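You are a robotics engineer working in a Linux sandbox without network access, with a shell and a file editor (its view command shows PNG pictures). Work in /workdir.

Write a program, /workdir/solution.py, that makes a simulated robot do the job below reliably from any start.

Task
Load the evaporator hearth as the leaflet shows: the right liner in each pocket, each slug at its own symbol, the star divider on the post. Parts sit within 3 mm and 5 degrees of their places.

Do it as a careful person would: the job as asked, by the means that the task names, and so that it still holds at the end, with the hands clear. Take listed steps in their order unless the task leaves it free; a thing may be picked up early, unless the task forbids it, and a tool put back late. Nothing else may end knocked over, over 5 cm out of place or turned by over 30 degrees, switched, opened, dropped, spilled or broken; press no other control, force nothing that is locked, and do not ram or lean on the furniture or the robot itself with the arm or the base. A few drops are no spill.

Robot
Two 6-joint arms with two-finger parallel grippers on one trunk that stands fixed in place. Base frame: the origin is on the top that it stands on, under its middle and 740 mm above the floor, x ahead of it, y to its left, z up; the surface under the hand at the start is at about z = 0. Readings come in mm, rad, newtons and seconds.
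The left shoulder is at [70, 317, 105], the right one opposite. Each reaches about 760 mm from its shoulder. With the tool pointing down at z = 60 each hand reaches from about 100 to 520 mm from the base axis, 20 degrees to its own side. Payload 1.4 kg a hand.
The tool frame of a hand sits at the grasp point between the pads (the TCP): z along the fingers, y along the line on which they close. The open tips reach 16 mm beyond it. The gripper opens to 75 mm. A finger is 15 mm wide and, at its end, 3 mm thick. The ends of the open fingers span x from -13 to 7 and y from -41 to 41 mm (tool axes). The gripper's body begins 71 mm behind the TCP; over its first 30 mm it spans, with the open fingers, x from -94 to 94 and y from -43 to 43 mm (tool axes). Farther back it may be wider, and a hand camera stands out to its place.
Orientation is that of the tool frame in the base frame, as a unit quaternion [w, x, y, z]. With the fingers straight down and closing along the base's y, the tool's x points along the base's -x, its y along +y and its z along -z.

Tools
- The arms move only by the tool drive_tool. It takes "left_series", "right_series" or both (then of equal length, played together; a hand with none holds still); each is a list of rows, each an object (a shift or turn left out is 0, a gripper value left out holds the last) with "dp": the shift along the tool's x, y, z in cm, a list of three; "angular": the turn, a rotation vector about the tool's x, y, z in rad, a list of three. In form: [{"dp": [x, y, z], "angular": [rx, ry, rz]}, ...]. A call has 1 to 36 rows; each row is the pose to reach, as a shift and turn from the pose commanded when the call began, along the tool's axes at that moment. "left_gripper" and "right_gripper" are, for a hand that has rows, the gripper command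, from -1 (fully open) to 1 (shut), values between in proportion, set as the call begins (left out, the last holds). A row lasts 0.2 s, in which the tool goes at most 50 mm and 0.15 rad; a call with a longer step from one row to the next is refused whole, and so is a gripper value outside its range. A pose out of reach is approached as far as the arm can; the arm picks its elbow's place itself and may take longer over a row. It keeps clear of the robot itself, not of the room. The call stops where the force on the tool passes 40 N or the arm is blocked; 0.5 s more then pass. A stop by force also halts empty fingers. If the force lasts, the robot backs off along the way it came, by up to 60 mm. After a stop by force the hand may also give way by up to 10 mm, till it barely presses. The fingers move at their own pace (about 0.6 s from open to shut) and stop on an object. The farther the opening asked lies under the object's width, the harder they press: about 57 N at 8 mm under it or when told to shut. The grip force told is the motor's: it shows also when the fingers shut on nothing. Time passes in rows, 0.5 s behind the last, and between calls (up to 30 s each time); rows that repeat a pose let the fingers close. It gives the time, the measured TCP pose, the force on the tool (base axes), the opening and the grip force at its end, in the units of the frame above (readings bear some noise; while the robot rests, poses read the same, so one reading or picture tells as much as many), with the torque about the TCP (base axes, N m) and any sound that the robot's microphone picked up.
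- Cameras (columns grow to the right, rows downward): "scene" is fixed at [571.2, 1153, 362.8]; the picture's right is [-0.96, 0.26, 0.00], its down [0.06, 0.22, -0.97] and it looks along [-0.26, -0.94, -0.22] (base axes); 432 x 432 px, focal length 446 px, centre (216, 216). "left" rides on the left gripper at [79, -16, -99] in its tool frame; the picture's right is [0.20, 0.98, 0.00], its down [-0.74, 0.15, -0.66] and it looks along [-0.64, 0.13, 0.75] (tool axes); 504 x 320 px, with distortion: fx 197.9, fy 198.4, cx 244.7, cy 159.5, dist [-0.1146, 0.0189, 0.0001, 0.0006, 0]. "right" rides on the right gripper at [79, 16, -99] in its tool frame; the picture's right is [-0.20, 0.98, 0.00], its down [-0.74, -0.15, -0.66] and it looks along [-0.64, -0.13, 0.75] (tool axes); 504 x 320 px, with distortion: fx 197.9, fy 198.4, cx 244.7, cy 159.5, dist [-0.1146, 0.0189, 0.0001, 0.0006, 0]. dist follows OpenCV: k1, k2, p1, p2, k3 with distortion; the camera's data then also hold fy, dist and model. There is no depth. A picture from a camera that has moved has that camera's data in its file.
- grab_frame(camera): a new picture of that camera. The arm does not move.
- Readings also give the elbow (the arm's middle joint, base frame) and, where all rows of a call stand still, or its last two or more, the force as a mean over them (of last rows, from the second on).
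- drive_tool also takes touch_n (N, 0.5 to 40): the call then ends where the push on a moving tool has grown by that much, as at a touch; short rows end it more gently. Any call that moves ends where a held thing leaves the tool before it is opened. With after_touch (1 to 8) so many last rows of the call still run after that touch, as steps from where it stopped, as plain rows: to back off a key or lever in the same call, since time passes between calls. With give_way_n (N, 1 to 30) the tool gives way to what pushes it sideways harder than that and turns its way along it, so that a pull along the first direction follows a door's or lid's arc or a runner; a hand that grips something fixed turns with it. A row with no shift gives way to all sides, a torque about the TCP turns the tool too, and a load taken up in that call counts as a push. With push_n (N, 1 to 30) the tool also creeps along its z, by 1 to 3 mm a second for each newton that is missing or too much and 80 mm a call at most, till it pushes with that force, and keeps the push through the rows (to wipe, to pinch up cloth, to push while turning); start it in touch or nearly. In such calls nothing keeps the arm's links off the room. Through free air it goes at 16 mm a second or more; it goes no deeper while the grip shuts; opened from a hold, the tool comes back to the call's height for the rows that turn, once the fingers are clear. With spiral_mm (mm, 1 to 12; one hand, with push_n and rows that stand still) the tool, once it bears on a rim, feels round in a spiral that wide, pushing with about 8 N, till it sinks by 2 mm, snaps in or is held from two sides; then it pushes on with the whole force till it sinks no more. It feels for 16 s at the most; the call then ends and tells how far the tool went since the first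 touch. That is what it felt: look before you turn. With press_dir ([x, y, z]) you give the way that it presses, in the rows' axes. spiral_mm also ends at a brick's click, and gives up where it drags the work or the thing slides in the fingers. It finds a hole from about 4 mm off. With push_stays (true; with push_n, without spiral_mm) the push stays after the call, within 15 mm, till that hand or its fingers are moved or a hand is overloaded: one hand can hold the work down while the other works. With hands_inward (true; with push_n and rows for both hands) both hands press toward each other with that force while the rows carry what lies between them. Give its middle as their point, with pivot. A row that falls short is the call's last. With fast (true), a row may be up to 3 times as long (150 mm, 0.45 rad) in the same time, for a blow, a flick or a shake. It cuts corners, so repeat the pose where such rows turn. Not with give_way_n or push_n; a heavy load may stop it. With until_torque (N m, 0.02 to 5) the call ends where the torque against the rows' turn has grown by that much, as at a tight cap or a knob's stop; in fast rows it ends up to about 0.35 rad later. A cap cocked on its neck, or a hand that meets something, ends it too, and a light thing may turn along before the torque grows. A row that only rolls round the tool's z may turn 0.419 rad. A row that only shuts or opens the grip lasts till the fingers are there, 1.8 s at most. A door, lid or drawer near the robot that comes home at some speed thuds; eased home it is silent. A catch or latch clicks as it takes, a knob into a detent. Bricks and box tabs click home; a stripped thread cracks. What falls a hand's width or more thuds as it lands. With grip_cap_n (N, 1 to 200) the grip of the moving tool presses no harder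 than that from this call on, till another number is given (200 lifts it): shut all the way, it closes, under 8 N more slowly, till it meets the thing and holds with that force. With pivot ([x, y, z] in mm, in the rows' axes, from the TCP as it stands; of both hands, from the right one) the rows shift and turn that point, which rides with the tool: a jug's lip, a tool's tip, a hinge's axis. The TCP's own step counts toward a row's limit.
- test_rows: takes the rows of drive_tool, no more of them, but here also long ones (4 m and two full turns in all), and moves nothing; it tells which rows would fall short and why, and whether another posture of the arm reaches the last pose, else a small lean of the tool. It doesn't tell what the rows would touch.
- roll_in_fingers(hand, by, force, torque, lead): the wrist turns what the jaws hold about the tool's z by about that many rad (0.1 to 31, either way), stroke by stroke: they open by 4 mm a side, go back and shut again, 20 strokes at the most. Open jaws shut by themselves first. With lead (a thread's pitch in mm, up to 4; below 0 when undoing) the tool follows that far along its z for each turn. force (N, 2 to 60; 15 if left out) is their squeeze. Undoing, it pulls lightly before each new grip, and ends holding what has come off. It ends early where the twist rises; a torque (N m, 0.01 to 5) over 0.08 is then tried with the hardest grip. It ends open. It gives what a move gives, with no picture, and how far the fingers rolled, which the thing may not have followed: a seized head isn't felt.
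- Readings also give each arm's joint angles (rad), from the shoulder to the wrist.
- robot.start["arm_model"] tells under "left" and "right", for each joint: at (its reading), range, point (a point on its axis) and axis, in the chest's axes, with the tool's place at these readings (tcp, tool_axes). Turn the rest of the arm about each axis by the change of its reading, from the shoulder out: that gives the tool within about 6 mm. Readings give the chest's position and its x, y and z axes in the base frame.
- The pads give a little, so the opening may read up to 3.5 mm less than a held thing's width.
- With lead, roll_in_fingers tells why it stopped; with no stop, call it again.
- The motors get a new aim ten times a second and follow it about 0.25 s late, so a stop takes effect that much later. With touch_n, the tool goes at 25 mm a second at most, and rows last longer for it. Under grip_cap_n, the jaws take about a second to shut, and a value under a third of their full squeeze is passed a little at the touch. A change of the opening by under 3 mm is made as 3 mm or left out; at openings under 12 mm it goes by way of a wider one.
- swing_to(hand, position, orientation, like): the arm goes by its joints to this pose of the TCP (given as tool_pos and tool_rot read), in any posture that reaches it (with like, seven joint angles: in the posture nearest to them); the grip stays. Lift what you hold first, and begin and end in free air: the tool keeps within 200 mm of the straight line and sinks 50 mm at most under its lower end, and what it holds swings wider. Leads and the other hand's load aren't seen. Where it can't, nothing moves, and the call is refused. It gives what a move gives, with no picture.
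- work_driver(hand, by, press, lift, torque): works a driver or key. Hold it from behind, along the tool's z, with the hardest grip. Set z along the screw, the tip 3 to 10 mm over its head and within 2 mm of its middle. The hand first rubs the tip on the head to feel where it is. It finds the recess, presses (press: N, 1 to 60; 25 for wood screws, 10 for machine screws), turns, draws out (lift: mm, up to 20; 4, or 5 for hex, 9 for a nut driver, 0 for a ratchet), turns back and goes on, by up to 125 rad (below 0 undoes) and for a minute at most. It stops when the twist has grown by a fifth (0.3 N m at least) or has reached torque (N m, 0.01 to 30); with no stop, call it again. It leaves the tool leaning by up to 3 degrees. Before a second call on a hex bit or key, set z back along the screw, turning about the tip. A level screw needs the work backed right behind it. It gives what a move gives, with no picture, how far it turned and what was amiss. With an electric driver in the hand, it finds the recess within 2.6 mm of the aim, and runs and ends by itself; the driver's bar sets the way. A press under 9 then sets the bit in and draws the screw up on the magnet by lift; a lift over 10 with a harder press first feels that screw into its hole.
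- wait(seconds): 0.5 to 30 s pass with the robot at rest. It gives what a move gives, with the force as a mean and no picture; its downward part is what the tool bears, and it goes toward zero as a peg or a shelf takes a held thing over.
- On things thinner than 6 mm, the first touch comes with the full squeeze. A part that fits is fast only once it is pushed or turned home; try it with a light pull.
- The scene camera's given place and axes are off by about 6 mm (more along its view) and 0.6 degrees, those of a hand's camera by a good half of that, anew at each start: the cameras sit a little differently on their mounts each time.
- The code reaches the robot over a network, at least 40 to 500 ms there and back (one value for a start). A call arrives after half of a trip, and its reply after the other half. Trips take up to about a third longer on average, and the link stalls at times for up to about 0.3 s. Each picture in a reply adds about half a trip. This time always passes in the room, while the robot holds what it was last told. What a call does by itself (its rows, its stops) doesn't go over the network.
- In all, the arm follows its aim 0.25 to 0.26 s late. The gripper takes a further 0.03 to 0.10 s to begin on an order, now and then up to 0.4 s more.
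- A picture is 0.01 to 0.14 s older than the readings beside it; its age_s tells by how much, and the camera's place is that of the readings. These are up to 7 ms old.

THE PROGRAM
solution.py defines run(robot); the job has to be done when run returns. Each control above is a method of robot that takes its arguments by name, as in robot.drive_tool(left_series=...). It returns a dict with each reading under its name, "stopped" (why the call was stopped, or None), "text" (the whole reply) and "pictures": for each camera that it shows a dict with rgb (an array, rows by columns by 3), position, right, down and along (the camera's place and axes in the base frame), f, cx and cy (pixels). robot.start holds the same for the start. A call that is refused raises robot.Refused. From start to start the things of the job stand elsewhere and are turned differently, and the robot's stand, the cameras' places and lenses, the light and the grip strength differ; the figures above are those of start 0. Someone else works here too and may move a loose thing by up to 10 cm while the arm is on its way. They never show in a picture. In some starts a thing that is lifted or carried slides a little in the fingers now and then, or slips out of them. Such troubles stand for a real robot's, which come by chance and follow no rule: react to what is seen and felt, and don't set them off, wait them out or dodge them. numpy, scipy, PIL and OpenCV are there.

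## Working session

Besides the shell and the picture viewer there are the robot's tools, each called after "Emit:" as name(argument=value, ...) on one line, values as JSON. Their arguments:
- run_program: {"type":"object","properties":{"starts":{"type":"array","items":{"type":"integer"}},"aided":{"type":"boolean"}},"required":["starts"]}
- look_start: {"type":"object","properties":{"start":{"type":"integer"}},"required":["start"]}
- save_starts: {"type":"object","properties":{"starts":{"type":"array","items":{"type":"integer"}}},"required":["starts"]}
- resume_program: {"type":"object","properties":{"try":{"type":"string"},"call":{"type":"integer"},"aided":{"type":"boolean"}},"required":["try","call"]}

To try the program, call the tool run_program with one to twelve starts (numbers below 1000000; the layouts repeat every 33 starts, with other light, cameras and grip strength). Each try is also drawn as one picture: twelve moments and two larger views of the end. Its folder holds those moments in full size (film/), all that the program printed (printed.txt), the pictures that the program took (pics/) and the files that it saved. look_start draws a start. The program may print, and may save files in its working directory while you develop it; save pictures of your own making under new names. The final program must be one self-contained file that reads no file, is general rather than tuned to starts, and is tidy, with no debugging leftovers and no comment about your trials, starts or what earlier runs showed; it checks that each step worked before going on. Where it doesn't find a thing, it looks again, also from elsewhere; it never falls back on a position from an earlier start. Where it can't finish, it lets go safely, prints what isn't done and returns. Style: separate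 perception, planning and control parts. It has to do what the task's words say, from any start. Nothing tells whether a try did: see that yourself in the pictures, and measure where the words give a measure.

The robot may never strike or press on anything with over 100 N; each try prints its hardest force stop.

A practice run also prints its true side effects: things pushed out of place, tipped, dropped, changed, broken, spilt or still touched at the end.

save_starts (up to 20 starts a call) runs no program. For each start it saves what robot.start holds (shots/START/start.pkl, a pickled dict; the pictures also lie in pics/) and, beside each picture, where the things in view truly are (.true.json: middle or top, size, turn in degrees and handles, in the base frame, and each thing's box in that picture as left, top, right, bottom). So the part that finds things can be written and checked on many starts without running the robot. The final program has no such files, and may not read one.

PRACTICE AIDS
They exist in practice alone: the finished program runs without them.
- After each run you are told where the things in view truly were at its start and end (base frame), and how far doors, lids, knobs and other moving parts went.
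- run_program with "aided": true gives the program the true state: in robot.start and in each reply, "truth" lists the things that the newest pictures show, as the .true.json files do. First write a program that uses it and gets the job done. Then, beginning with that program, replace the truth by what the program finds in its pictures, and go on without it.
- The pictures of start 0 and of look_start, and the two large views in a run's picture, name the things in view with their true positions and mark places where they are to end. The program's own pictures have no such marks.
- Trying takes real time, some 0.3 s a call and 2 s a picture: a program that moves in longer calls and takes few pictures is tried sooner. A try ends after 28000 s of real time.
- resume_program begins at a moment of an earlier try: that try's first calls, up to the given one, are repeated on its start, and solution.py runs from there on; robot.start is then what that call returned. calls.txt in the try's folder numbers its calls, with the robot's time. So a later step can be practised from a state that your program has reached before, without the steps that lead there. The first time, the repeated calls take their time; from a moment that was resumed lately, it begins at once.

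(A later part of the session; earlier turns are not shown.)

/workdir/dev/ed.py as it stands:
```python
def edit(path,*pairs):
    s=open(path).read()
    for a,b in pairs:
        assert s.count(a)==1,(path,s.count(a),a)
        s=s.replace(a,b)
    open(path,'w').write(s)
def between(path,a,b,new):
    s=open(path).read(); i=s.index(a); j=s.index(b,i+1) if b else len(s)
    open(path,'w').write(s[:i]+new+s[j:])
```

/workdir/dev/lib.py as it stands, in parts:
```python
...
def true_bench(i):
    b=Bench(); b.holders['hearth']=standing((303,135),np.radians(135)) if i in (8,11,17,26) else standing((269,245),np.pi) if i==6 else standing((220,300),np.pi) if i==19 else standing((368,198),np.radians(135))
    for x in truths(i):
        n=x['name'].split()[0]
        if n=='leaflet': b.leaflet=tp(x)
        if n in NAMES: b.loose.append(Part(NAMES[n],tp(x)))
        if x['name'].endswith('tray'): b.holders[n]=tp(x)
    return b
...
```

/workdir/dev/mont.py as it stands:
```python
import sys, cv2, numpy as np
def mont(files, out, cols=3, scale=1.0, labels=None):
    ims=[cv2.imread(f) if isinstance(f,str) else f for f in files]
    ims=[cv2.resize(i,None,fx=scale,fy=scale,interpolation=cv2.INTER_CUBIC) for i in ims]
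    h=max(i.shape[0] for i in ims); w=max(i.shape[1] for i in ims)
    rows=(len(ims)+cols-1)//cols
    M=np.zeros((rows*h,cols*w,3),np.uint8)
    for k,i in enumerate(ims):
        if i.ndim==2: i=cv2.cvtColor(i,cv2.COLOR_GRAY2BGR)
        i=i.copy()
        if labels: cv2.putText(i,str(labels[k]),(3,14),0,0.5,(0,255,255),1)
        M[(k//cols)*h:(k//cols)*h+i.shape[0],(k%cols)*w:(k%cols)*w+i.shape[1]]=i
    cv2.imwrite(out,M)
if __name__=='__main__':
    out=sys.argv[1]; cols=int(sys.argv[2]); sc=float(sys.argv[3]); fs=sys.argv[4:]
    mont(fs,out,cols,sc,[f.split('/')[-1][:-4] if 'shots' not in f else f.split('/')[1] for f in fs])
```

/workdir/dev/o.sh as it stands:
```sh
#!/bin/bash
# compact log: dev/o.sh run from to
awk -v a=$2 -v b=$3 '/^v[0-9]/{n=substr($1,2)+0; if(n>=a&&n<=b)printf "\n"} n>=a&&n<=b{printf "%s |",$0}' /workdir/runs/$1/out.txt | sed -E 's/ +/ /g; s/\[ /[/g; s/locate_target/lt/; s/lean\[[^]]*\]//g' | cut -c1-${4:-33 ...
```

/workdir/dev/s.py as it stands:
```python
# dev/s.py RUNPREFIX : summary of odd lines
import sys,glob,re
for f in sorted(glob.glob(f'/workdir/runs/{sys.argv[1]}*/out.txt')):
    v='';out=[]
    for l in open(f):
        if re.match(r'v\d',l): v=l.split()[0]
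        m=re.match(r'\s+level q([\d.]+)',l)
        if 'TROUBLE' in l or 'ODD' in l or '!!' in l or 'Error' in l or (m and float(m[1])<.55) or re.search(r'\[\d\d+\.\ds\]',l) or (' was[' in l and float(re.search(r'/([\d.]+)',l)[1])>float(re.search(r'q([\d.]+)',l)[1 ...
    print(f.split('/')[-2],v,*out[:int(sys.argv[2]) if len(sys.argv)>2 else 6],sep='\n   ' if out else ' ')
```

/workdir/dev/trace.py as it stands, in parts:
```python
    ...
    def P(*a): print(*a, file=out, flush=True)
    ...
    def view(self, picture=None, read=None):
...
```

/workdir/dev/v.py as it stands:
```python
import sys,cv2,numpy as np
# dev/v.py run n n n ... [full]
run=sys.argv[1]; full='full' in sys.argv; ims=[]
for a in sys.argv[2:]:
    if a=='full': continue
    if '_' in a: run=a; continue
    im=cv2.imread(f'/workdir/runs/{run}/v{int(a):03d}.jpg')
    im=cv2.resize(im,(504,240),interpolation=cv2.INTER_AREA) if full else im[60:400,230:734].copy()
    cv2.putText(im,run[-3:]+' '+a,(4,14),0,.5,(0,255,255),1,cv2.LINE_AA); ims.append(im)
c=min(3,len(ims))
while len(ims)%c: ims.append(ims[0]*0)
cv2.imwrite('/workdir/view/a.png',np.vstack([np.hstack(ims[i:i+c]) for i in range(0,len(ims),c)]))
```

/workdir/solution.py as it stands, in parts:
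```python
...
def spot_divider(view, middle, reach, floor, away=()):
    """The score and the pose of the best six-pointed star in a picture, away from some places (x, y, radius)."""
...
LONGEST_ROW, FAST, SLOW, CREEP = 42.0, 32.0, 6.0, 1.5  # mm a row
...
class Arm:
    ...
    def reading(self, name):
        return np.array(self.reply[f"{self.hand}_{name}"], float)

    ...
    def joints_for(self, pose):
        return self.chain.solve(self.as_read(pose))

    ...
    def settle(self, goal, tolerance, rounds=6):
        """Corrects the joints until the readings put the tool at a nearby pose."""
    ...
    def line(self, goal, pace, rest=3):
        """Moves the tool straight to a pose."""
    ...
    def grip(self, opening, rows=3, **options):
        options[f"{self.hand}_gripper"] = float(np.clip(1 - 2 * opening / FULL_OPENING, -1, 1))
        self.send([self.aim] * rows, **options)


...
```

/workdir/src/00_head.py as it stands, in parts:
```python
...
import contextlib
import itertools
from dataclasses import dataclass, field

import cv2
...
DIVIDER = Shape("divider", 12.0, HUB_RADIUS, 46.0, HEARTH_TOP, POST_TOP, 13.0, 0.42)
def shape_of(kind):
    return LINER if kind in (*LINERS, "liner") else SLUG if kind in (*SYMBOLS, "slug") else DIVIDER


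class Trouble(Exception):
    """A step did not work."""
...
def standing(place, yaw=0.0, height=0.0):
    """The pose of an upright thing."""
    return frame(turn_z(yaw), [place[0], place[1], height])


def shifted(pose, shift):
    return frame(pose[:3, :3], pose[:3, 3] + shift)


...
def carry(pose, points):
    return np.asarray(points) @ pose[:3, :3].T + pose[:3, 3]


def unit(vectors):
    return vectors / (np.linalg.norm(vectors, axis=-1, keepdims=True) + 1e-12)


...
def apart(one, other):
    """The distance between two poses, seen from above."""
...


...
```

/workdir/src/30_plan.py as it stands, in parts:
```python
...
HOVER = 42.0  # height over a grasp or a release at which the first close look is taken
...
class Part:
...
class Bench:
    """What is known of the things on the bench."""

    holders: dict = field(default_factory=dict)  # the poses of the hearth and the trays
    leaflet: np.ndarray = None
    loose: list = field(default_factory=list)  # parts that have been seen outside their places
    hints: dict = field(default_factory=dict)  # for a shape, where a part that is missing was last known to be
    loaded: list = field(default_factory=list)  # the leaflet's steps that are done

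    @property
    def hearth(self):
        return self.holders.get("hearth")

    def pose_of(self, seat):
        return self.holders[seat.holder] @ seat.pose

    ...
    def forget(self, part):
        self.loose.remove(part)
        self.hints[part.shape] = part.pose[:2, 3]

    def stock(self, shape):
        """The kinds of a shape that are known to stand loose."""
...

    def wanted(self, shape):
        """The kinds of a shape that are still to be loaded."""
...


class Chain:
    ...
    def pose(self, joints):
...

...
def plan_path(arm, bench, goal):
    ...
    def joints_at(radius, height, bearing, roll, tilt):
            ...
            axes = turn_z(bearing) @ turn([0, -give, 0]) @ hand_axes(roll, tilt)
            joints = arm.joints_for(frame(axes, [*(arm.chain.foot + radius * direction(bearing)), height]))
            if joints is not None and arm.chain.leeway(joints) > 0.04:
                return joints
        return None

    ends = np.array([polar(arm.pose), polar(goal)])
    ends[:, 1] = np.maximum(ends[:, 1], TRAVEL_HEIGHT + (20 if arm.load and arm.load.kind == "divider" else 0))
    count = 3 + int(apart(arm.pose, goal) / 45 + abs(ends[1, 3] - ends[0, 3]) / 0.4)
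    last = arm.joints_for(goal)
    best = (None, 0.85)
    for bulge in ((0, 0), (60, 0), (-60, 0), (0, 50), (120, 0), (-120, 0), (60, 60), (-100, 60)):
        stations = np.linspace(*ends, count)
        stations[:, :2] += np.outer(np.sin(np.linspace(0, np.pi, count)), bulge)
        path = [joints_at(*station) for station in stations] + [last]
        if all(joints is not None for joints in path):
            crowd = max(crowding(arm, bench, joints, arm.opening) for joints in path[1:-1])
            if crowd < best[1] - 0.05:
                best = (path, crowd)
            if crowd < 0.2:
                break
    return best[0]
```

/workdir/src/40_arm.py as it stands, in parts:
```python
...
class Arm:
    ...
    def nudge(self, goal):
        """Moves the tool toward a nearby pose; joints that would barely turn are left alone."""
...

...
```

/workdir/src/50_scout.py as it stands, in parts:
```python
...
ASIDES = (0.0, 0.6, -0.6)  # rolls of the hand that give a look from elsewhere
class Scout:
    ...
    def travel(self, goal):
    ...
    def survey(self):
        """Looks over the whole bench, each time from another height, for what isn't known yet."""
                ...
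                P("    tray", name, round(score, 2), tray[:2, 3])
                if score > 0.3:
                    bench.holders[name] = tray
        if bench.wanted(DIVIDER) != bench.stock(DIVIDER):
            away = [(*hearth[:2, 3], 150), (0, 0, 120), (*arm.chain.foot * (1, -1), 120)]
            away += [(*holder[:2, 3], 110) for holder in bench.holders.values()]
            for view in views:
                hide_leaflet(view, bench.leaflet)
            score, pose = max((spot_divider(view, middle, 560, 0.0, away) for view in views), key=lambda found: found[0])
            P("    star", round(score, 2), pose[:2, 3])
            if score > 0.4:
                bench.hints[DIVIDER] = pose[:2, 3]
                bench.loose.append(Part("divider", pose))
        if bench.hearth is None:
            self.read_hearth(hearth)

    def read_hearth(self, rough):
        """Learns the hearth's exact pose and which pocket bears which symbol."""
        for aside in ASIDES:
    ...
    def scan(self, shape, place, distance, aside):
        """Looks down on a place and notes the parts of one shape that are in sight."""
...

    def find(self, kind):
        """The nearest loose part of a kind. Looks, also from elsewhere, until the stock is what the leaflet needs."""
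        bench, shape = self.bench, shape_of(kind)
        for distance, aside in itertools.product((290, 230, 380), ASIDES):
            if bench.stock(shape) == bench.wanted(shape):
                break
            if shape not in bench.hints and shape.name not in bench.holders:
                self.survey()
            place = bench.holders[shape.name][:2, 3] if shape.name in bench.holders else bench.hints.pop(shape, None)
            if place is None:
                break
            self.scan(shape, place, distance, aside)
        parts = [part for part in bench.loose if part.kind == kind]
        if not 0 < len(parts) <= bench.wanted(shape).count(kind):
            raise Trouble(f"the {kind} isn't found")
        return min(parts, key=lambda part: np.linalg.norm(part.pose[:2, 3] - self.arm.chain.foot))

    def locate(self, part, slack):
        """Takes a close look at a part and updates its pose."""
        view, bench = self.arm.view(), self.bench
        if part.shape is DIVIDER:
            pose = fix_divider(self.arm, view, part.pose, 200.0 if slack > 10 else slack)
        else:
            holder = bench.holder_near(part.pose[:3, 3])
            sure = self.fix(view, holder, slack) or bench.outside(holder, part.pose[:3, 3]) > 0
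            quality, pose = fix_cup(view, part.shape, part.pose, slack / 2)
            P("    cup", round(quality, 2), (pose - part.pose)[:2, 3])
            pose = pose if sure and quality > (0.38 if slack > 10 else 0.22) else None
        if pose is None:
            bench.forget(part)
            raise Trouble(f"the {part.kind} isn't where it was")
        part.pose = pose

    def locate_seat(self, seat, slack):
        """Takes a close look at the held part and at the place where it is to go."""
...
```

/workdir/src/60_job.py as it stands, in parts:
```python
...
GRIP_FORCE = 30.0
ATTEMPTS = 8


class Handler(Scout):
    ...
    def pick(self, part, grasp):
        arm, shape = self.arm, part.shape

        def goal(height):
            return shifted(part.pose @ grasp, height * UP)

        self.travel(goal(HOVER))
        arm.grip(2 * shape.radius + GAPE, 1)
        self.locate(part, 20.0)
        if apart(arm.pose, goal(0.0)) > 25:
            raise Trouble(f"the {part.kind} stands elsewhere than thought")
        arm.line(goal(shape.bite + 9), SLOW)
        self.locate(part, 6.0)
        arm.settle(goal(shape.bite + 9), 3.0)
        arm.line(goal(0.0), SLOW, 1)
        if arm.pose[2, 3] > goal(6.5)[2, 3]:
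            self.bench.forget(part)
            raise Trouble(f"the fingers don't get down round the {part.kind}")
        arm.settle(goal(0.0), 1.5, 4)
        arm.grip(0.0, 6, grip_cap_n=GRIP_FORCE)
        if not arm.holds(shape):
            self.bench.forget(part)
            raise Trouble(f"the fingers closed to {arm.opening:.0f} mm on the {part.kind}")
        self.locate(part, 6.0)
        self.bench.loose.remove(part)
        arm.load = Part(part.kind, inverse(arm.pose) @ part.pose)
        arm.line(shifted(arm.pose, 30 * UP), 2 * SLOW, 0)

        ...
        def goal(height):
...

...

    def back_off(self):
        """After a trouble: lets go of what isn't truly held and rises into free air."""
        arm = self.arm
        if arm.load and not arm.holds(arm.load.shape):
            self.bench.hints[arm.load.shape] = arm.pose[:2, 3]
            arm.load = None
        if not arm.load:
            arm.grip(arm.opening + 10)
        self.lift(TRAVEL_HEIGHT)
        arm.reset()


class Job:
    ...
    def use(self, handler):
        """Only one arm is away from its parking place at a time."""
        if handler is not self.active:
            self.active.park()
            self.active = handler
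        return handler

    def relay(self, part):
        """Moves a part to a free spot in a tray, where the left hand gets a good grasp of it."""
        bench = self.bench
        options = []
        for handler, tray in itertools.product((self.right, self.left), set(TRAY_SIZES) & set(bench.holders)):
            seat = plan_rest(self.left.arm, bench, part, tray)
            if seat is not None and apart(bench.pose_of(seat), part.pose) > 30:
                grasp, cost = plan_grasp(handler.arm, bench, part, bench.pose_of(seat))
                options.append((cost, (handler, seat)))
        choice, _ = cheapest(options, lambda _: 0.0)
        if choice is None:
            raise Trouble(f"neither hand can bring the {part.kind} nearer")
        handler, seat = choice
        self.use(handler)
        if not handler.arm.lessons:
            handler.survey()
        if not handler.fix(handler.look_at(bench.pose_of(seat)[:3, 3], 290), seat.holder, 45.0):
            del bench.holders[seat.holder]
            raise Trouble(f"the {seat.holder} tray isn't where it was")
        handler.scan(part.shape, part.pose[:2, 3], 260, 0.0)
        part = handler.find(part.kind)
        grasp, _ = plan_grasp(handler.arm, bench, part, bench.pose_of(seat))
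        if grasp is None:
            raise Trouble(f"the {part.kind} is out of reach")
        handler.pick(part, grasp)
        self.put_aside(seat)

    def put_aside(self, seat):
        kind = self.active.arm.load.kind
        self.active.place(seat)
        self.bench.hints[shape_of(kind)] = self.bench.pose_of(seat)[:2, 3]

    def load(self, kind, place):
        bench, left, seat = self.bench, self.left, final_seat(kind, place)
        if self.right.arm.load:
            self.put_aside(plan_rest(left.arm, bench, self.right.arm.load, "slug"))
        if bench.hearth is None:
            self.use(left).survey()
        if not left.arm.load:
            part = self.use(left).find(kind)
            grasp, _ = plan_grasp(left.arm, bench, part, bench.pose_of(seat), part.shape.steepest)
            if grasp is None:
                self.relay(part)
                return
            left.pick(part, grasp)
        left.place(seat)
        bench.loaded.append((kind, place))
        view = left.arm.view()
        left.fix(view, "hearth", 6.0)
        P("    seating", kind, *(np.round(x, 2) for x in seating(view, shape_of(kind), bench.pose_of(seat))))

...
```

```bash
cd /workdir && cat > /tmp/e.py <<'EOF'
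import sys; sys.path.insert(0,'dev')
from ed import *
between('src/30_plan.py','''    count = 3 + int(apart(arm.pose, goal) / 45''','''        path = [joints_at(''','''    count = 3 + int(apart(arm.pose, goal) / 45 + abs(ends[1, 3] - ends[0, 3]) / 0.4)
    last = arm.joints_for(goal)
    best = (None, 0.85)
    bulges = ((0, 0), (60, 0), (-60, 0), (0, 50), (120, 0), (-120, 0), (60, 60), (-100, 60))
    for bulge, stagger in itertools.product(bulges, (0.0, 0.8)):  # staggered, the arm swings while it is drawn in
        shares = np.linspace(0, 1, int(count * (1 + stagger)))
        early = np.array([1, 0, 0, 0, 1]) == (ends[1, 0] < ends[0, 0])
        stations = ends[0] + (ends[1] - ends[0]) * np.clip(shares[:, None] * (1 + stagger) - stagger * ~early, 0, 1)
        stations[:, :2] += np.outer(np.sin(np.pi * shares), bulge)
''')
between('src/60_job.py','''        self.travel(goal(HOVER))
        self.locate_seat(seat, 20.0)''','''    def back_off(''','''        def offset():
            miss = (arm.pose @ arm.load.pose - bench.pose_of(seat))[:3, 3]
            return np.linalg.norm(miss[:2]), miss[2]

        self.travel(goal(HOVER))
        self.locate_seat(seat, 20.0)
        arm.line(goal(seat.depth + 8), SLOW)
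        self.locate_seat(seat, 6.0)
        for stop in (seat.depth + 3.5, seat.depth - 3):
            for _ in range(12):
                aside, height = offset()
                P("    step", round(aside, 1), round(height - seat.depth, 1), arm.reading("force"))
                if height < stop and (aside < CORRIDOR or height < seat.depth - 3):
                    break
                lowest = seat.depth + 2 if aside > 2 * CORRIDOR else -np.inf
                arm.nudge(goal(max(height - (3.0 if aside < CORRIDOR else 0.5), lowest)))
            else:
                raise Trouble(f"the {kind} doesn't enter its place")
            if stop > seat.depth:
                self.locate_seat(seat, 6.0)
        tips = carry(goal(0.0), [[7, 0, 16], [-8, 0, 16]])[:, 2].min()
        drop = max(1.0, seat.pose[2, 3] + seat.depth + 1.0 - tips)
        arm.line(goal(drop), CREEP if shape is DIVIDER else 2 * CREEP)
        P("    release", kind, ((arm.pose @ arm.load.pose) - bench.pose_of(seat))[:3, 3].round(1), round(drop, 1))
        arm.view()
        if arm.pose[2, 3] > goal(drop + 4.5)[2, 3]:
            raise Trouble(f"the {kind} doesn't go down into its place")
        arm.load = None
        arm.grip(2 * shape.radius + 10)
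        self.lift(arm.pose[2, 3] + 35)

    def lift(self, height):
        """Raises the hand, as straight as its reach allows, and goes on where it is stopped."""
        arm = self.arm
        for inward in (0.0, 0.0, 0.0, 0.4, 0.4, 1.0, -0.5):
            if arm.pose[2, 3] < height - 8:
                way = np.r_[inward * unit(arm.chain.foot - arm.pose[:2, 3]), 1.0]
                with contextlib.suppress(Trouble):
                    arm.line(shifted(arm.pose, min(height - arm.pose[2, 3], 40) * way), SLOW)

''')
edit('src/60_job.py',('ATTEMPTS = 8\n','CORRIDOR = 1.6  # a part is lowered into its place only while it is this near to its axis\nATTEMPTS = 8\n'),('arm.settle(goal(0.0), 1.5, 4)','arm.settle(goal(0.0), 1.5)'))
between('src/50_scout.py','''            score, pose = max((spot_divider''','''        if bench.hearth is None:
            self.read''','''            stars = sorted((spot_divider(view, middle, 560, 0.0, away) for view in views), key=lambda found: found[0])
            P("    star", [(round(score, 2), *pose[:2, 3].astype(int).tolist()) for score, pose in stars])
            bench.hints[DIVIDER] = [pose[:2, 3] for score, pose in stars if score > 0.4]
            bench.loose = [part for part in bench.loose if part.shape is not DIVIDER]
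            bench.loose += [Part("star", standing(place)) for place in bench.hints[DIVIDER][-1:]]
''')
between('src/50_scout.py','    def find(self','    def locate(self','')
edit('src/30_plan.py',('''    hints: dict = field(default_factory=dict)  # for a shape, where a part that is missing was last known to be
''','''    hints: dict = field(default_factory=lambda: defaultdict(list))  # for a shape, where to look for it, best last
'''),('''        self.hints[part.shape] = part.pose[:2, 3]
''','''        self.hints[part.shape].append(part.pose[:2, 3])
'''))
edit('src/00_head.py',('import itertools\n','import itertools\nfrom collections import defaultdict\n'))
edit('src/60_job.py',('self.bench.hints[arm.load.shape] = arm.pose[:2, 3]','self.bench.hints[arm.load.shape].append(arm.pose[:2, 3])'),
('self.bench.hints[shape_of(kind)] = self.bench.pose_of(seat)[:2, 3]','self.bench.hints[shape_of(kind)].append(self.bench.pose_of(seat)[:2, 3])'),
('''            self.active = handler
        return handler
''','''            self.active = handler
        if not handler.sweeps:
            handler.survey()
        return handler

    def find(self, kind):
        """The nearest loose part of a kind. Looks, also from elsewhere, until the stock is what the leaflet needs."""
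        bench, shape = self.bench, shape_of(kind)
        for distance, aside in itertools.product((290, 230, 380), ASIDES):
            if bench.stock(shape) == bench.wanted(shape):
                break
            if not bench.hints[shape] and shape.name not in bench.holders:
                self.survey_again()
            if shape.name in bench.holders or bench.hints[shape]:
                place = bench.holders[shape.name][:2, 3] if shape.name in bench.holders else bench.hints[shape].pop()
                self.use(self.nearer(place)).scan(shape, place, distance, aside)
        parts = [part for part in bench.loose if part.kind == kind]
        if not 0 < len(parts) <= bench.wanted(shape).count(kind):
            raise Trouble(f"the {kind} isn't found")
        return min(parts, key=lambda part: np.linalg.norm(part.pose[:2, 3] - self.left.arm.chain.foot))

    def nearer(self, place):
        left, right = (np.linalg.norm(place - handler.arm.chain.foot) for handler in (self.left, self.right))
        return self.right if left > max(620, right) else self.left

    def survey_again(self):
        handler = min(self.right, self.left, key=lambda handler: handler.sweeps)
        sweeps = handler.sweeps
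        if self.use(handler).sweeps == sweeps:
            handler.survey()
'''),
('''        if not handler.arm.lessons:
            handler.survey()
''',''),('part = handler.find(part.kind)','part = self.find(part.kind)\n        self.use(handler)'),
('''        if bench.hearth is None:
            self.use(left).survey()
        if not left.arm.load:
            part = self.use(left).find(kind)
''','''        if bench.hearth is None and self.use(left).bench.hearth is None:
            left.survey()
        if not left.arm.load:
            part = self.find(kind)
'''),('''            left.pick(part, grasp)
''','''            self.use(left).pick(part, grasp)
'''))
EOF
python3 /tmp/e.py && cat src/*.py dev/trace.py > solution.py && python3 -c "import ast;ast.parse(open('solution.py').read())"
```

```text
(no output)
```

Emit:
run_program(starts=[100,101,103,104,105,106,107,118], aided=true)

```text
start 100: the program ran to its end; ended at 570 s after 335 calls; force stops 0; side effects: none; picture: runs/017_start100/film.png
truly, at the start (base frame, mm): molybdenum liner middle [583.0, 406.0, 16.0], turned -103.0 degrees; gold slug middle [119.0, 66.0, 16.0], turned -116.0 degrees; graphite liner middle [532.0, 490.0, 16.0], turned -103.0 degrees; titanium slug middle [128.0, 153.0, 16.0], turned -152.0 degrees; alumina liner middle [499.0, 354.0, 16.0], turned -103.0 degrees; germanium slug middle [215.0, 144.0, 16.0], turned -134.0 degrees; graphite liner middle [567.0, 338.0, 16.0], turned -103.0 degrees; aluminium slug middle [80.0, 114.0, 16.0], turned -143.0 degrees; molybdenum liner middle [515.0, 422.0, 16.0], turned -103.0 degrees; copper slug middle [176.0, 192.0, 16.0], turned -161.0 degrees; graphite liner middle [600.0, 474.0, 16.0], turned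 -103.0 degrees; silica slug middle [167.0, 105.0, 16.0], turned -125.0 degrees; star divider middle [248.0, -94.0, 23.0], turned 107.0 degrees; leaflet middle [583.0, 66.0, 133.0], turned -138.0 degrees; liner tray middle [549.0, 414.0, 6.0], turned -103.0 degrees; slug tray middle [147.0, 129.0, 6.0], turned -141.0 degrees
truly, at the end (base frame, mm): molybdenum liner middle [331.0, 234.0, 53.0], turned -135.0 degrees; gold slug middle [332.0, 234.0, 57.0], turned -90.0 degrees; graphite liner middle [318.0, 184.0, 53.0], turned -151.0 degrees; titanium slug middle [318.0, 185.0, 57.0], turned -64.0 degrees; alumina liner middle [354.0, 147.0, 53.0], turned -133.0 degrees; germanium slug middle [354.0, 148.0, 57.0], turned -121.0 degrees; graphite liner middle [405.0, 161.0, 53.0], turned -134.0 degrees; aluminium slug middle [405.0, 161.0, 57.0], turned -115.0 degrees; molybdenum liner middle [418.0, 211.0, 53.0], turned -136.0 degrees; copper slug middle [418.0, 212.0, 57.0], turned -72.0 degrees; graphite liner middle [381.0, 248.0, 53.0], turned -136.0 degrees; silica slug middle [381.0, 248.0, 57.0], turned -65.0 degrees; star divider middle [368.0, 198.0, 79.0], turned 165.0 degrees; glove box middle [-60.0, -647.0, 35.0], turned -131.0 degrees

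start 101: the program ran to its end; ended at 863 s after 442 calls; force stops 0; side effects: none; picture: runs/017_start101/film.png
truly, at the start (base frame, mm): molybdenum liner middle [461.0, 435.0, 16.0], turned -161.0 degrees; gold slug middle [159.0, 54.0, 16.0], turned -88.0 degrees; graphite liner middle [504.0, 524.0, 16.0], turned -161.0 degrees; titanium slug middle [126.0, 135.0, 16.0], turned -124.0 degrees; alumina liner middle [372.0, 479.0, 16.0], turned -161.0 degrees; germanium slug middle [207.0, 168.0, 16.0], turned -106.0 degrees; graphite liner middle [395.0, 413.0, 16.0], turned -161.0 degrees; aluminium slug middle [102.0, 78.0, 16.0], turned -115.0 degrees; molybdenum liner middle [438.0, 501.0, 16.0], turned -161.0 degrees; copper slug middle [150.0, 193.0, 16.0], turned -133.0 degrees; graphite liner middle [527.0, 458.0, 16.0], turned -161.0 degrees; silica slug middle [183.0, 111.0, 16.0], turned -97.0 degrees; star divider middle [230.0, -98.0, 23.0], turned -127.0 degrees; liner tray middle [450.0, 468.0, 6.0], turned -161.0 degrees; leaflet middle [572.0, 18.0, 133.0], turned -126.0 degrees
truly, at the end (base frame, mm): molybdenum liner middle [418.0, 212.0, 53.0], turned 167.0 degrees; gold slug middle [330.0, 234.0, 57.0], turned -33.0 degrees; graphite liner middle [381.0, 248.0, 53.0], turned 155.0 degrees; titanium slug middle [317.0, 185.0, 57.0], turned -38.0 degrees; alumina liner middle [354.0, 147.0, 53.0], turned 141.0 degrees; germanium slug middle [354.0, 147.0, 57.0], turned -94.0 degrees; graphite liner middle [404.0, 161.0, 53.0], turned 152.0 degrees; aluminium slug middle [404.0, 161.0, 57.0], turned -85.0 degrees; molybdenum liner middle [331.0, 235.0, 53.0], turned 167.0 degrees; copper slug middle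 [418.0, 212.0, 57.0], turned -148.0 degrees; graphite liner middle [317.0, 185.0, 53.0], turned 154.0 degrees; silica slug middle [381.0, 248.0, 57.0], turned -56.0 degrees; star divider middle [368.0, 198.0, 79.0], turned -75.0 degrees; glove box middle [-60.0, -647.0, 35.0], turned -131.0 degrees; liner tray middle [450.0, 468.0, 6.0], turned -161.0 degrees
the left arm stopped short: stopped in row 5 (left hand): the held thing left the tool; the commanded pose is now the measured one
the fingers closed to 0 mm on the molybdenum
the molybdenum isn't where it was
the fingers closed to 0 mm on the molybdenum
the fingers closed to 0 mm on the molybdenum
the left arm stopped short: stopped in row 5 (left hand): the held thing left the tool; the commanded pose is now the measured one
the fingers closed to 0 mm on the molybdenum

start 103: the program ran to its end; ended at 512 s after 330 calls; force stops 0; side effects: none; picture: runs/017_start103/film.png
truly, at the start (base frame, mm): molybdenum liner middle [560.0, 353.0, 16.0], turned -110.0 degrees; gold slug middle [110.0, 61.0, 16.0], turned -149.0 degrees; graphite liner middle [518.0, 443.0, 16.0], turned -110.0 degrees; titanium slug middle [165.0, 129.0, 16.0], turned 175.0 degrees; alumina liner middle [471.0, 311.0, 16.0], turned -110.0 degrees; germanium slug middle [233.0, 74.0, 16.0], turned -167.0 degrees; graphite liner middle [537.0, 288.0, 16.0], turned -110.0 degrees; aluminium slug middle [104.0, 122.0, 16.0], turned -176.0 degrees; molybdenum liner middle [494.0, 377.0, 16.0], turned -110.0 degrees; copper slug middle [227.0, 135.0, 16.0], turned 166.0 degrees; graphite liner middle [584.0, 419.0, 16.0], turned -110.0 degrees; silica slug middle [172.0, 67.0, 16.0], turned -158.0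 degrees; star divider middle [250.0, -165.0, 23.0], turned -139.0 degrees; liner tray middle [527.0, 365.0, 6.0], turned -110.0 degrees; leaflet middle [582.0, 74.0, 133.0], turned -136.0 degrees; slug tray middle [168.0, 98.0, 6.0], turned -174.0 degrees
truly, at the end (base frame, mm): molybdenum liner middle [331.0, 235.0, 53.0], turned -127.0 degrees; gold slug middle [331.0, 235.0, 57.0], turned -122.0 degrees; graphite liner middle [318.0, 184.0, 53.0], turned -160.0 degrees; titanium slug middle [317.0, 184.0, 57.0], turned -160.0 degrees; alumina liner middle [354.0, 147.0, 53.0], turned -137.0 degrees; germanium slug middle [354.0, 147.0, 57.0], turned -140.0 degrees; graphite liner middle [404.0, 161.0, 53.0], turned -130.0 degrees; aluminium slug middle [405.0, 161.0, 57.0], turned -89.0 degrees; molybdenum liner middle [418.0, 211.0, 53.0], turned -127.0 degrees; copper slug middle [418.0, 211.0, 57.0], turned -167.0 degrees; graphite liner middle [381.0, 248.0, 53.0], turned -137.0 degrees; silica slug middle [381.0, 249.0, 57.0], turned -96.0 degrees; star divider middle [368.0, 198.0, 79.0], turned -75.0 degrees; glove box middle [-60.0, -647.0, 35.0], turned -131.0 degrees

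start 104: the program ran to its end; ended at 578 s after 359 calls; force stops 0; side effects: none; picture: runs/017_start104/film.png
truly, at the start (base frame, mm): molybdenum liner middle [555.0, 322.0, 16.0], turned -160.0 degrees; gold slug middle [182.0, 17.0, 16.0], turned -100.0 degrees; graphite liner middle [597.0, 411.0, 16.0], turned -160.0 degrees; titanium slug middle [168.0, 103.0, 16.0], turned -136.0 degrees; alumina liner middle [465.0, 364.0, 16.0], turned -160.0 degrees; germanium slug middle [254.0, 118.0, 16.0], turned -118.0 degrees; graphite liner middle [489.0, 298.0, 16.0], turned -160.0 degrees; aluminium slug middle [132.0, 53.0, 16.0], turned -127.0 degrees; molybdenum liner middle [531.0, 388.0, 16.0], turned -160.0 degrees; copper slug middle [204.0, 154.0, 16.0], turned -145.0 degrees; graphite liner middle [621.0, 345.0, 16.0], turned -160.0 degrees; silica slug middle [218.0, 68.0, 16.0], turned -109.0 degrees; star divider middle [260.0, -160.0, 23.0], turned 117.0 degrees; leaflet middle [588.0, -15.0, 133.0], turned -137.0 degrees; slug tray middle [193.0, 85.0, 6.0], turned -125.0 degrees; liner tray middle [543.0, 355.0, 6.0], turned -160.0 degrees
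truly, at the end (base frame, mm): molybdenum liner middle [331.0, 235.0, 53.0], turned -173.0 degrees; gold slug middle [331.0, 235.0, 57.0], turned -55.0 degrees; graphite liner middle [317.0, 185.0, 53.0], turned 154.0 degrees; titanium slug middle [317.0, 185.0, 57.0], turned -108.0 degrees; alumina liner middle [354.0, 148.0, 53.0], turned 160.0 degrees; germanium slug middle [354.0, 148.0, 57.0], turned -44.0 degrees; graphite liner middle [404.0, 161.0, 53.0], turned -175.0 degrees; aluminium slug middle [404.0, 161.0, 57.0], turned -84.0 degrees; molybdenum liner middle [418.0, 212.0, 53.0], turned -176.0 degrees; copper slug middle [417.0, 212.0, 57.0], turned -120.0 degrees; graphite liner middle [381.0, 248.0, 53.0], turned -170.0 degrees; silica slug middle [381.0, 248.0, 57.0], turned -66.0 degrees; star divider middle [368.0, 198.0, 79.0], turned 165.0 degrees; glove box middle [-60.0, -647.0, 35.0], turned -131.0 degrees
the graphite isn't where it was

start 105: the program ran to its end; ended at 655 s after 389 calls; force stops 0; side effects: none; picture: runs/017_start105/film.png
truly, at the start (base frame, mm): molybdenum liner middle [262.0, 481.0, 16.0], turned -80.0 degrees; gold slug middle [164.0, -36.0, 16.0], turned -75.0 degrees; graphite liner middle [181.0, 537.0, 16.0], turned -80.0 degrees; titanium slug middle [114.0, 36.0, 16.0], turned -111.0 degrees; alumina liner middle [206.0, 400.0, 16.0], turned -80.0 degrees; germanium slug middle [185.0, 87.0, 16.0], turned -93.0 degrees; graphite liner middle [274.0, 412.0, 16.0], turned -80.0 degrees; aluminium slug middle [103.0, -25.0, 16.0], turned -102.0 degrees; molybdenum liner middle [193.0, 468.0, 16.0], turned -80.0 degrees; copper slug middle [124.0, 97.0, 16.0], turned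 -120.0 degrees; graphite liner middle [250.0, 550.0, 16.0], turned -80.0 degrees; silica slug middle [175.0, 25.0, 16.0], turned -84.0 degrees; star divider middle [385.0, -154.0, 23.0], turned 14.0 degrees; leaflet middle [542.0, 243.0, 133.0], turned -86.0 degrees; liner tray middle [228.0, 475.0, 6.0], turned -80.0 degrees; slug tray middle [144.0, 31.0, 6.0], turned -100.0 degrees
truly, at the end (base frame, mm): molybdenum liner middle [218.0, 250.0, 53.0], turned -108.0 degrees; gold slug middle [218.0, 250.0, 57.0], turned 16.0 degrees; graphite liner middle [244.0, 205.0, 53.0], turned -169.0 degrees; titanium slug middle [243.0, 205.0, 57.0], turned -92.0 degrees; alumina liner middle [296.0, 205.0, 53.0], turned -107.0 degrees; germanium slug middle [296.0, 204.0, 57.0], turned -43.0 degrees; graphite liner middle [322.0, 250.0, 53.0], turned -117.0 degrees; aluminium slug middle [321.0, 250.0, 57.0], turned -41.0 degrees; molybdenum liner middle [296.0, 295.0, 53.0], turned -140.0 degrees; copper slug middle [296.0, 295.0, 57.0], turned -42.0 degrees; graphite liner middle [244.0, 295.0, 53.0], turned -108.0 degrees; silica slug middle [244.0, 295.0, 57.0], turned -23.0 degrees; star divider middle [270.0, 250.0, 79.0], turned 150.0 degrees; liner tray middle [228.0, 475.0, 6.0], turned -80.0 degrees
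the graphite isn't where it was

start 106: the program ran to its end; ended at 597 s after 335 calls; force stops 0; side effects: none; picture: runs/017_start106/film.png
truly, at the start (base frame, mm): molybdenum liner middle [566.0, 396.0, 16.0], turned -138.0 degrees; gold slug middle [128.0, 28.0, 16.0], turned -131.0 degrees; graphite liner middle [571.0, 495.0, 16.0], turned -138.0 degrees; titanium slug middle [159.0, 110.0, 16.0], turned -167.0 degrees; alumina liner middle [467.0, 401.0, 16.0], turned -138.0 degrees; germanium slug middle [241.0, 78.0, 16.0], turned -149.0 degrees; graphite liner middle [514.0, 349.0, 16.0], turned -138.0 degrees; aluminium slug middle [103.0, 85.0, 16.0], turned -158.0 degrees; molybdenum liner middle [519.0, 448.0, 16.0], turned -138.0 degrees; copper slug middle [216.0, 135.0, 16.0], turned -176.0 degrees; graphite liner middle [618.0, 443.0, 16.0], turned -138.0 degrees; silica slug middle [184.0, 53.0, 16.0], turned -140.0 degrees; star divider middle [222.0, -183.0, 23.0], turned -158.0 degrees; leaflet middle [555.0, 46.0, 133.0], turned -139.0 degrees; slug tray middle [172.0, 81.0, 6.0], turned -156.0 degrees; liner tray middle [542.0, 422.0, 6.0], turned -138.0 degrees
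truly, at the end (base frame, mm): molybdenum liner middle [331.0, 235.0, 53.0], turned -165.0 degrees; gold slug middle [331.0, 235.0, 57.0], turned -85.0 degrees; graphite liner middle [318.0, 185.0, 53.0], turned -179.0 degrees; titanium slug middle [318.0, 184.0, 57.0], turned -121.0 degrees; alumina liner middle [354.0, 148.0, 53.0], turned 179.0 degrees; germanium slug middle [354.0, 148.0, 57.0], turned -116.0 degrees; graphite liner middle [404.0, 161.0, 53.0], turned -161.0 degrees; aluminium slug middle [404.0, 162.0, 57.0], turned -165.0 degrees; molybdenum liner middle [418.0, 211.0, 53.0], turned -165.0 degrees; copper slug middle [418.0, 211.0, 57.0], turned -144.0 degrees; graphite liner middle [381.0, 248.0, 53.0], turned -167.0 degrees; silica slug middle [380.0, 248.0, 57.0], turned -81.0 degrees; star divider middle [367.0, 198.0, 79.0], turned -75.0 degrees; glove box middle [-60.0, -647.0, 35.0], turned -131.0 degrees

start 107: the program ran to its end; ended at 639 s after 396 calls; force stops 0; side effects: none; picture: runs/017_start107/film.png
truly, at the start (base frame, mm): molybdenum liner middle [555.0, 269.0, 16.0], turned -133.0 degrees; gold slug middle [129.0, -136.0, 16.0], turned -119.0 degrees; graphite liner middle [551.0, 368.0, 16.0], turned -133.0 degrees; titanium slug middle [142.0, -50.0, 16.0], turned -155.0 degrees; alumina liner middle [456.0, 265.0, 16.0], turned -133.0 degrees; germanium slug middle [229.0, -63.0, 16.0], turned -137.0 degrees; graphite liner middle [508.0, 217.0, 16.0], turned -133.0 degrees; aluminium slug middle [92.0, -86.0, 16.0], turned -146.0 degrees; molybdenum liner middle [504.0, 316.0, 16.0], turned -133.0 degrees; copper slug middle [192.0, -13.0, 16.0], turned -164.0 degrees; graphite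 liner middle [603.0, 320.0, 16.0], turned -133.0 degrees; silica slug middle [179.0, -100.0, 16.0], turned -128.0 degrees; star divider middle [306.0, -243.0, 23.0], turned -159.0 degrees; liner tray middle [530.0, 292.0, 6.0], turned -133.0 degrees; slug tray middle [161.0, -75.0, 6.0], turned -144.0 degrees; leaflet middle [570.0, -57.0, 133.0], turned -135.0 degrees
truly, at the end (base frame, mm): molybdenum liner middle [260.0, 164.0, 53.0], turned 179.0 degrees; gold slug middle [261.0, 164.0, 57.0], turned -120.0 degrees; graphite liner middle [247.0, 114.0, 53.0], turned -179.0 degrees; titanium slug middle [247.0, 114.0, 57.0], turned -128.0 degrees; alumina liner middle [284.0, 77.0, 53.0], turned -180.0 degrees; germanium slug middle [283.0, 77.0, 57.0], turned -125.0 degrees; graphite liner middle [333.0, 91.0, 53.0], turned -166.0 degrees; aluminium slug middle [333.0, 91.0, 57.0], turned -103.0 degrees; molybdenum liner middle [347.0, 141.0, 53.0], turned -164.0 degrees; copper slug middle [347.0, 141.0, 57.0], turned -120.0 degrees; graphite liner middle [311.0, 177.0, 53.0], turned -163.0 degrees; silica slug middle [311.0, 177.0, 57.0], turned -85.0 degrees; star divider middle [297.0, 127.0, 79.0], turned -75.0 degrees; glove box middle [-131.0, -718.0, 35.0], turned -131.0 degrees

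start 118: the simulator could not run this start; take another
```

```bash
cd /workdir; sed -i 's/(269,245)/(270,250)/g' dev/lib.py dev/h.py; python3 dev/s.py 017 14 | cut -c1-190
```

```text
017_start100
   v107
   v86 fix_held q0.55/0.64/0.69 top[-1.2 -0.1 10.7] was[-1.5 -0.2 7.3] rot[-0. 0. -0.]
   v103 fix_held q0.20/0.52/0.52 top[-1.8 -0. 7.5] was[-2.1 -0.1 2.9] rot[-0.1 -0. -0.5]
017_start101
   v129
   v36 TROUBLE the left arm stopped short: stopped in row 5 (left hand): the held thing left the tool; the commanded pose is now the measured one
   v36 !! 257.7 [459.8 438.9 61.9] 7.2 ["left joints allow a turn about the tool's z of: [2.094, -2.094]", 'stopped in row 5 (left hand): the held thing left the tool; the commanded pose is 
   v39 TROUBLE the fingers closed to 0 mm on the molybdenum
   v41 TROUBLE the molybdenum isn't where it was
   v44 TROUBLE the fingers closed to 0 mm on the molybdenum
   v47 TROUBLE the fingers closed to 0 mm on the molybdenum
   v51 TROUBLE the left arm stopped short: stopped in row 5 (left hand): the held thing left the tool; the commanded pose is now the measured one
   v51 !! 413.9 [435.4 485.2 132.8] 17.3 ["left joints allow a turn about the tool's z of: [2.094, -2.094]", 'stopped in row 5 (left hand): the held thing left the tool; the commanded pose i
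   v62 TROUBLE the fingers closed to 0 mm on the molybdenum
   v62 TROUBLE the left arm can't reach along a straight line
   v62 TROUBLE the left arm can't reach along a straight line
   v62 TROUBLE the left arm can't reach along a straight line
017_start103 v107
017_start104
   v109
   v10 TROUBLE the graphite isn't where it was
   v10 TROUBLE the left arm can't reach along a straight line
   v10 TROUBLE the left arm can't reach along a straight line
   v10 TROUBLE the left arm can't reach along a straight line
017_start105
   v119
   v10 TROUBLE the graphite isn't where it was
017_start106 v107
017_start107
   v119
   v50 stock [('Au', 139, -130), ('Cu', 204, -8), ('Ge', 240, -59), ('SiO2', 190, -94), ('Al', 103, -78), ('Ti', 153, -43), ('Al', 340, -284)] ODD
   v51 stock [('Au', 140, -129), ('Al', 104, -77), ('Cu', 205, -7), ('Ge', 241, -59), ('SiO2', 190, -94), ('Ti', 154, -43), ('Al', 343, -276)] ODD
```

```bash
cd /workdir && dev/o.sh 017_start101 34 63 260; python3 dev/v.py 017_start101 36 37 38 39 40 41 43 44 47 48 49 52 full
```

```text
v34 t243 pick/locate [455.9 435.1 65.4] tilt 4 roll 0 open 58.1 F [-0.2 -0.6 -1.7] | level q0.87 s0.51 d[1.1 2.8]  rise -0.9 | cup 0.61 [0.1 -0.1] |
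v35 t247 pick/locate [459.9 437. 52. ] tilt 6 roll -0 open 58.1 F [9.9 2.5 0.5] | level q0.91 s0.52 d[0.9 0.9]  rise -0.7 | cup 0.59 [-0.7 -0.1] |
v36 t254 pick/locate [459.7 437.9 32. ] tilt 6 roll -0 open 37.2 F [0.9 -1.2 2.4] | level q0.87 s0.48 d[-2. -0.4]  rise -0.3 | cup 0.61 [1.5 0. ] | TROUBLE the left arm stopped short: stopped in row 5 (left hand): the held thing left the tool; the commanded po
v37 t271 scan/look_at [399.4 445.8 194.1] tilt 17 roll 0 open 74.9 F [-0.3 -1. -0.2] | level q0.89 s0.70 d[1.1 -2.2]  rise -0.5 | stock [('molybdenum', 440, 502), ('molybdenum', 437, 426)] |
v38 t277 pick/locate [436.8 424.8 74.2] tilt 6 roll -0 open 56.8 F [4.3 1.7 2.6] | level q0.89 s0.60 d[0.5 -1.3]  rise -0.7 | cup 0.4 [1.1 -4.4] |
v39 t281 pick/locate [438.1 420.8 52.2] tilt 6 roll 1 open 56.8 F [-0.5 0. 2.8] | level q0.87 s0.59 d[-0.1 0. ]  rise -0.6 | cup 0.26 [-2.9 0.6] | TROUBLE the fingers closed to 0 mm on the molybdenum |
v40 t305 scan/look_at [400.7 444.8 193.7] tilt 18 roll 0 open 75.0 F [5.9 1.8 4.2] | level q0.88 s0.70 d[0.3 1.6]  rise -0.9 | stock [('molybdenum', 441, 502), ('molybdenum', 446, 426)] |
v41 t311 pick/locate [445.8 426.7 74. ] tilt 6 roll -0 open 57.0 F [-1.2 -0.5 0.1] | level q0.87 s0.55 d[-0.4 -0.9]  rise -0.8 | cup 0.38 [1.2 -3.2] | TROUBLE the molybdenum isn't where it was |
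v42 t322 scan/look_at [398.7 443.6 192.4] tilt 17 roll 0 open 75.0 F [-0.1 -0.1 0. ] | level q0.87 s0.70 d[-0.1 -0.1]  rise -0.6 | stock [('molybdenum', 441, 502), ('molybdenum', 445, 424)] |
v43 t327 pick/locate [444.7 424.1 75.9] tilt 6 roll -0 open 60.2 F [0.8 0.2 1.5] | level q0.87 s0.58 d[0.4 -0. ]  rise -0.8 | cup 0.39 [-2.4 -2.9] |
v44 t331 pick/locate [441.9 421.1 48.9] tilt 5 roll 0 open 57.4 F [3.9 2. -1.2] | level q0.88 s0.55 d[0.2 -0.8]  rise -1.0 | cup 0.26 [-3.4 -2.7] | TROUBLE the fingers closed to 0 mm on the molybdenum |
v45 t357 scan/look_at [399.9 444.3 193.6] tilt 17 roll 0 open 75.0 F [6.3 2.1 3.8] | level q0.88 s0.70 d[-0.5 1.9]  rise -0.8 | stock [('molybdenum', 441, 503), ('molybdenum', 451, 423)] |
v46 t363 pick/locate [447.7 421.4 74.1] tilt 5 roll -0 open 57.4 F [1.5 0.3 0.2] | level q0.88 s0.59 d[0.4 -0.9]  rise -0.9 | cup 0.41 [-1.6 -2.6] |
v47 t366 pick/locate [448. 421. 49.5] tilt 6 roll 0 open 57.4 F [1.8 1.5 1.3] | level q0.87 s0.54 d[0.2 -0.5]  rise -0.7 | cup 0.3 [-3. -1.6] | TROUBLE the fingers closed to 0 mm on the molybdenum |
v48 t391 scan/look_at [400.5 444.5 193.7] tilt 17 roll 0 open 75.0 F [5.4 1.3 4.4] | level q0.87 s0.70 d[-0.4 1.3]  rise -0.9 | stock [('molybdenum', 441, 502), ('molybdenum', 474, 428)] |
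v49 t396 pick/locate [440.9 501.1 74.8] tilt 6 roll 0 open 57.4 F [-2.9 -1.9 -0.2] | level q0.88 s0.58 d[-2.6 0.1]  rise 0.1 | cup 0.57 [-0.1 0.4] |
v50 t400 pick/locate [437.8 502.2 49.9] tilt 6 roll -0 open 57.4 F [9.6 3.7 1.2] | level q0.89 s0.52 d[0.4 1.4]  rise -1.2 | cup 0.63 [-1. 0.1] |
v51 t409 pick/locate [436.5 503.5 32.2] tilt 5 roll -0 open 36.9 F [-1.1 -0.5 2. ] | level q0.88 s0.48 d[-0.5 -0.5]  rise -0.2 | cup 0.61 [1. -0.] | TROUBLE the left arm stopped short: stopped in row 5 (left hand): the held thing left the tool; the commanded p
v52 t422 scan/look_at [396.7 446.3 192.2] tilt 17 roll 0 open 75.0 F [0.2 0.4 0.8] | level q0.88 s0.70 d[3.4 -3.6]  rise -0.4 | stock [('molybdenum', 411, 627), ('molybdenum', 475, 425)] |
v53 t427 pick/locate [475.6 424.5 74.4] tilt 6 roll 0 open 57.0 F [0.1 0.3 2. ] | level q0.88 s0.58 d[-1. 2.7]  rise -0.5 | cup 0.67 [0.8 -0.3] |
v54 t430 pick/locate [474.7 427.8 49.2] tilt 6 roll -0 open 57.0 F [4.1 1. -1.7] | level q0.87 s0.54 d[0.4 1.9]  rise -1.3 | cup 0.68 [-0.5 0. ] |
v55 t438 pick/locate [474.1 428.5 33.4] tilt 5 roll -0 open 37.2 F [-0.1 1.1 2.6] | level q0.87 s0.45 d[-1.3 -1.5]  rise -0.8 | cup 0.6 [1.2 -0.1] |
v56 t445 place/locate_seat [421.6 206.7 110.3] tilt 5 roll -1 open 37.2 F [-2.5 1.2 -1.4] | fix_held q0.57/0.56/0.57 | level q0.82 s0.45 d[-2.8 2.9]  rise 1.1 |
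v57 t448 place/locate_seat [419. 210.8 91.3] tilt 5 roll -1 open 37.2 F [8.8 -2. 1.1] | fix_held q0.58/0.58/0.58 | level q0.80 s0.46 d[0.8 1.5]  rise 0.1 | step 1.7 4.4 [8.8 -2. 1.1] | step 0.9 2.6 [7.3 -3.2 0.2] |
v58 t451 place/locate_seat [418.4 212.1 88.5] tilt 5 roll -1 open 37.2 F [7.3 -3.2 0.2] | fix_held q0.59/0.59/0.59 | level q0.81 s0.46 d[-0.7 -0.7]  rise -0.0 | step 0.2 2.5 [7.3 -3.2 0.2] | step 0.9 -0.5 [8.3 -2.7 1.2] | step 1.3 -4.2 [8. -2. 0.9] | release m
v59 t458 load/place [418.1 212.7 72.8] tilt 6 roll -1 open 37.2 F [0.1 0.2 1.4] |
v60 t463 run/load [417.9 213.1 106.5] tilt 5 roll -1 open 48.3 F [-6.2 1.3 -2.4] | level q0.78 s0.55 d[0.2 0.5]  rise 0.6 | seating molybdenum 0.66 [0. 0.] 0.79 1.0 [-1.1 0.4 2.2] [-1.2 -1.5 0. ] |
v61 t471 pick/locate [405.2 628.7 67.5] tilt 11 roll -0 open 58.3 F [-3.9 -4.7 -0.3] | level q0.90 s0.27 d[-12.4 -3. ]  rise -5.3 | cup 0.58 [3.8 -0. ] |
v62 t474 pick/locate [398.7 625.6 47.1] tilt 11 roll -0 open 58.3 F [8.3 7. 1.8] | level q0.89 s0.27 d[-6.7 0.7]  rise -10.1 | cup 0.57 [2.5 -1. ] | TROUBLE the fingers closed to 0 mm on the molybdenum | TROUBLE the left arm can't reach along a straight line |
v63 t504 scan/look_at [377.8 443.4 194.8] tilt 17 roll 0 open 75.0 F [0.3 0.2 -0.5] | level q0.88 s0.76 d[22.1 -0.5]  rise -0.4 | stock [('molybdenum', 411, 629)] |
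```

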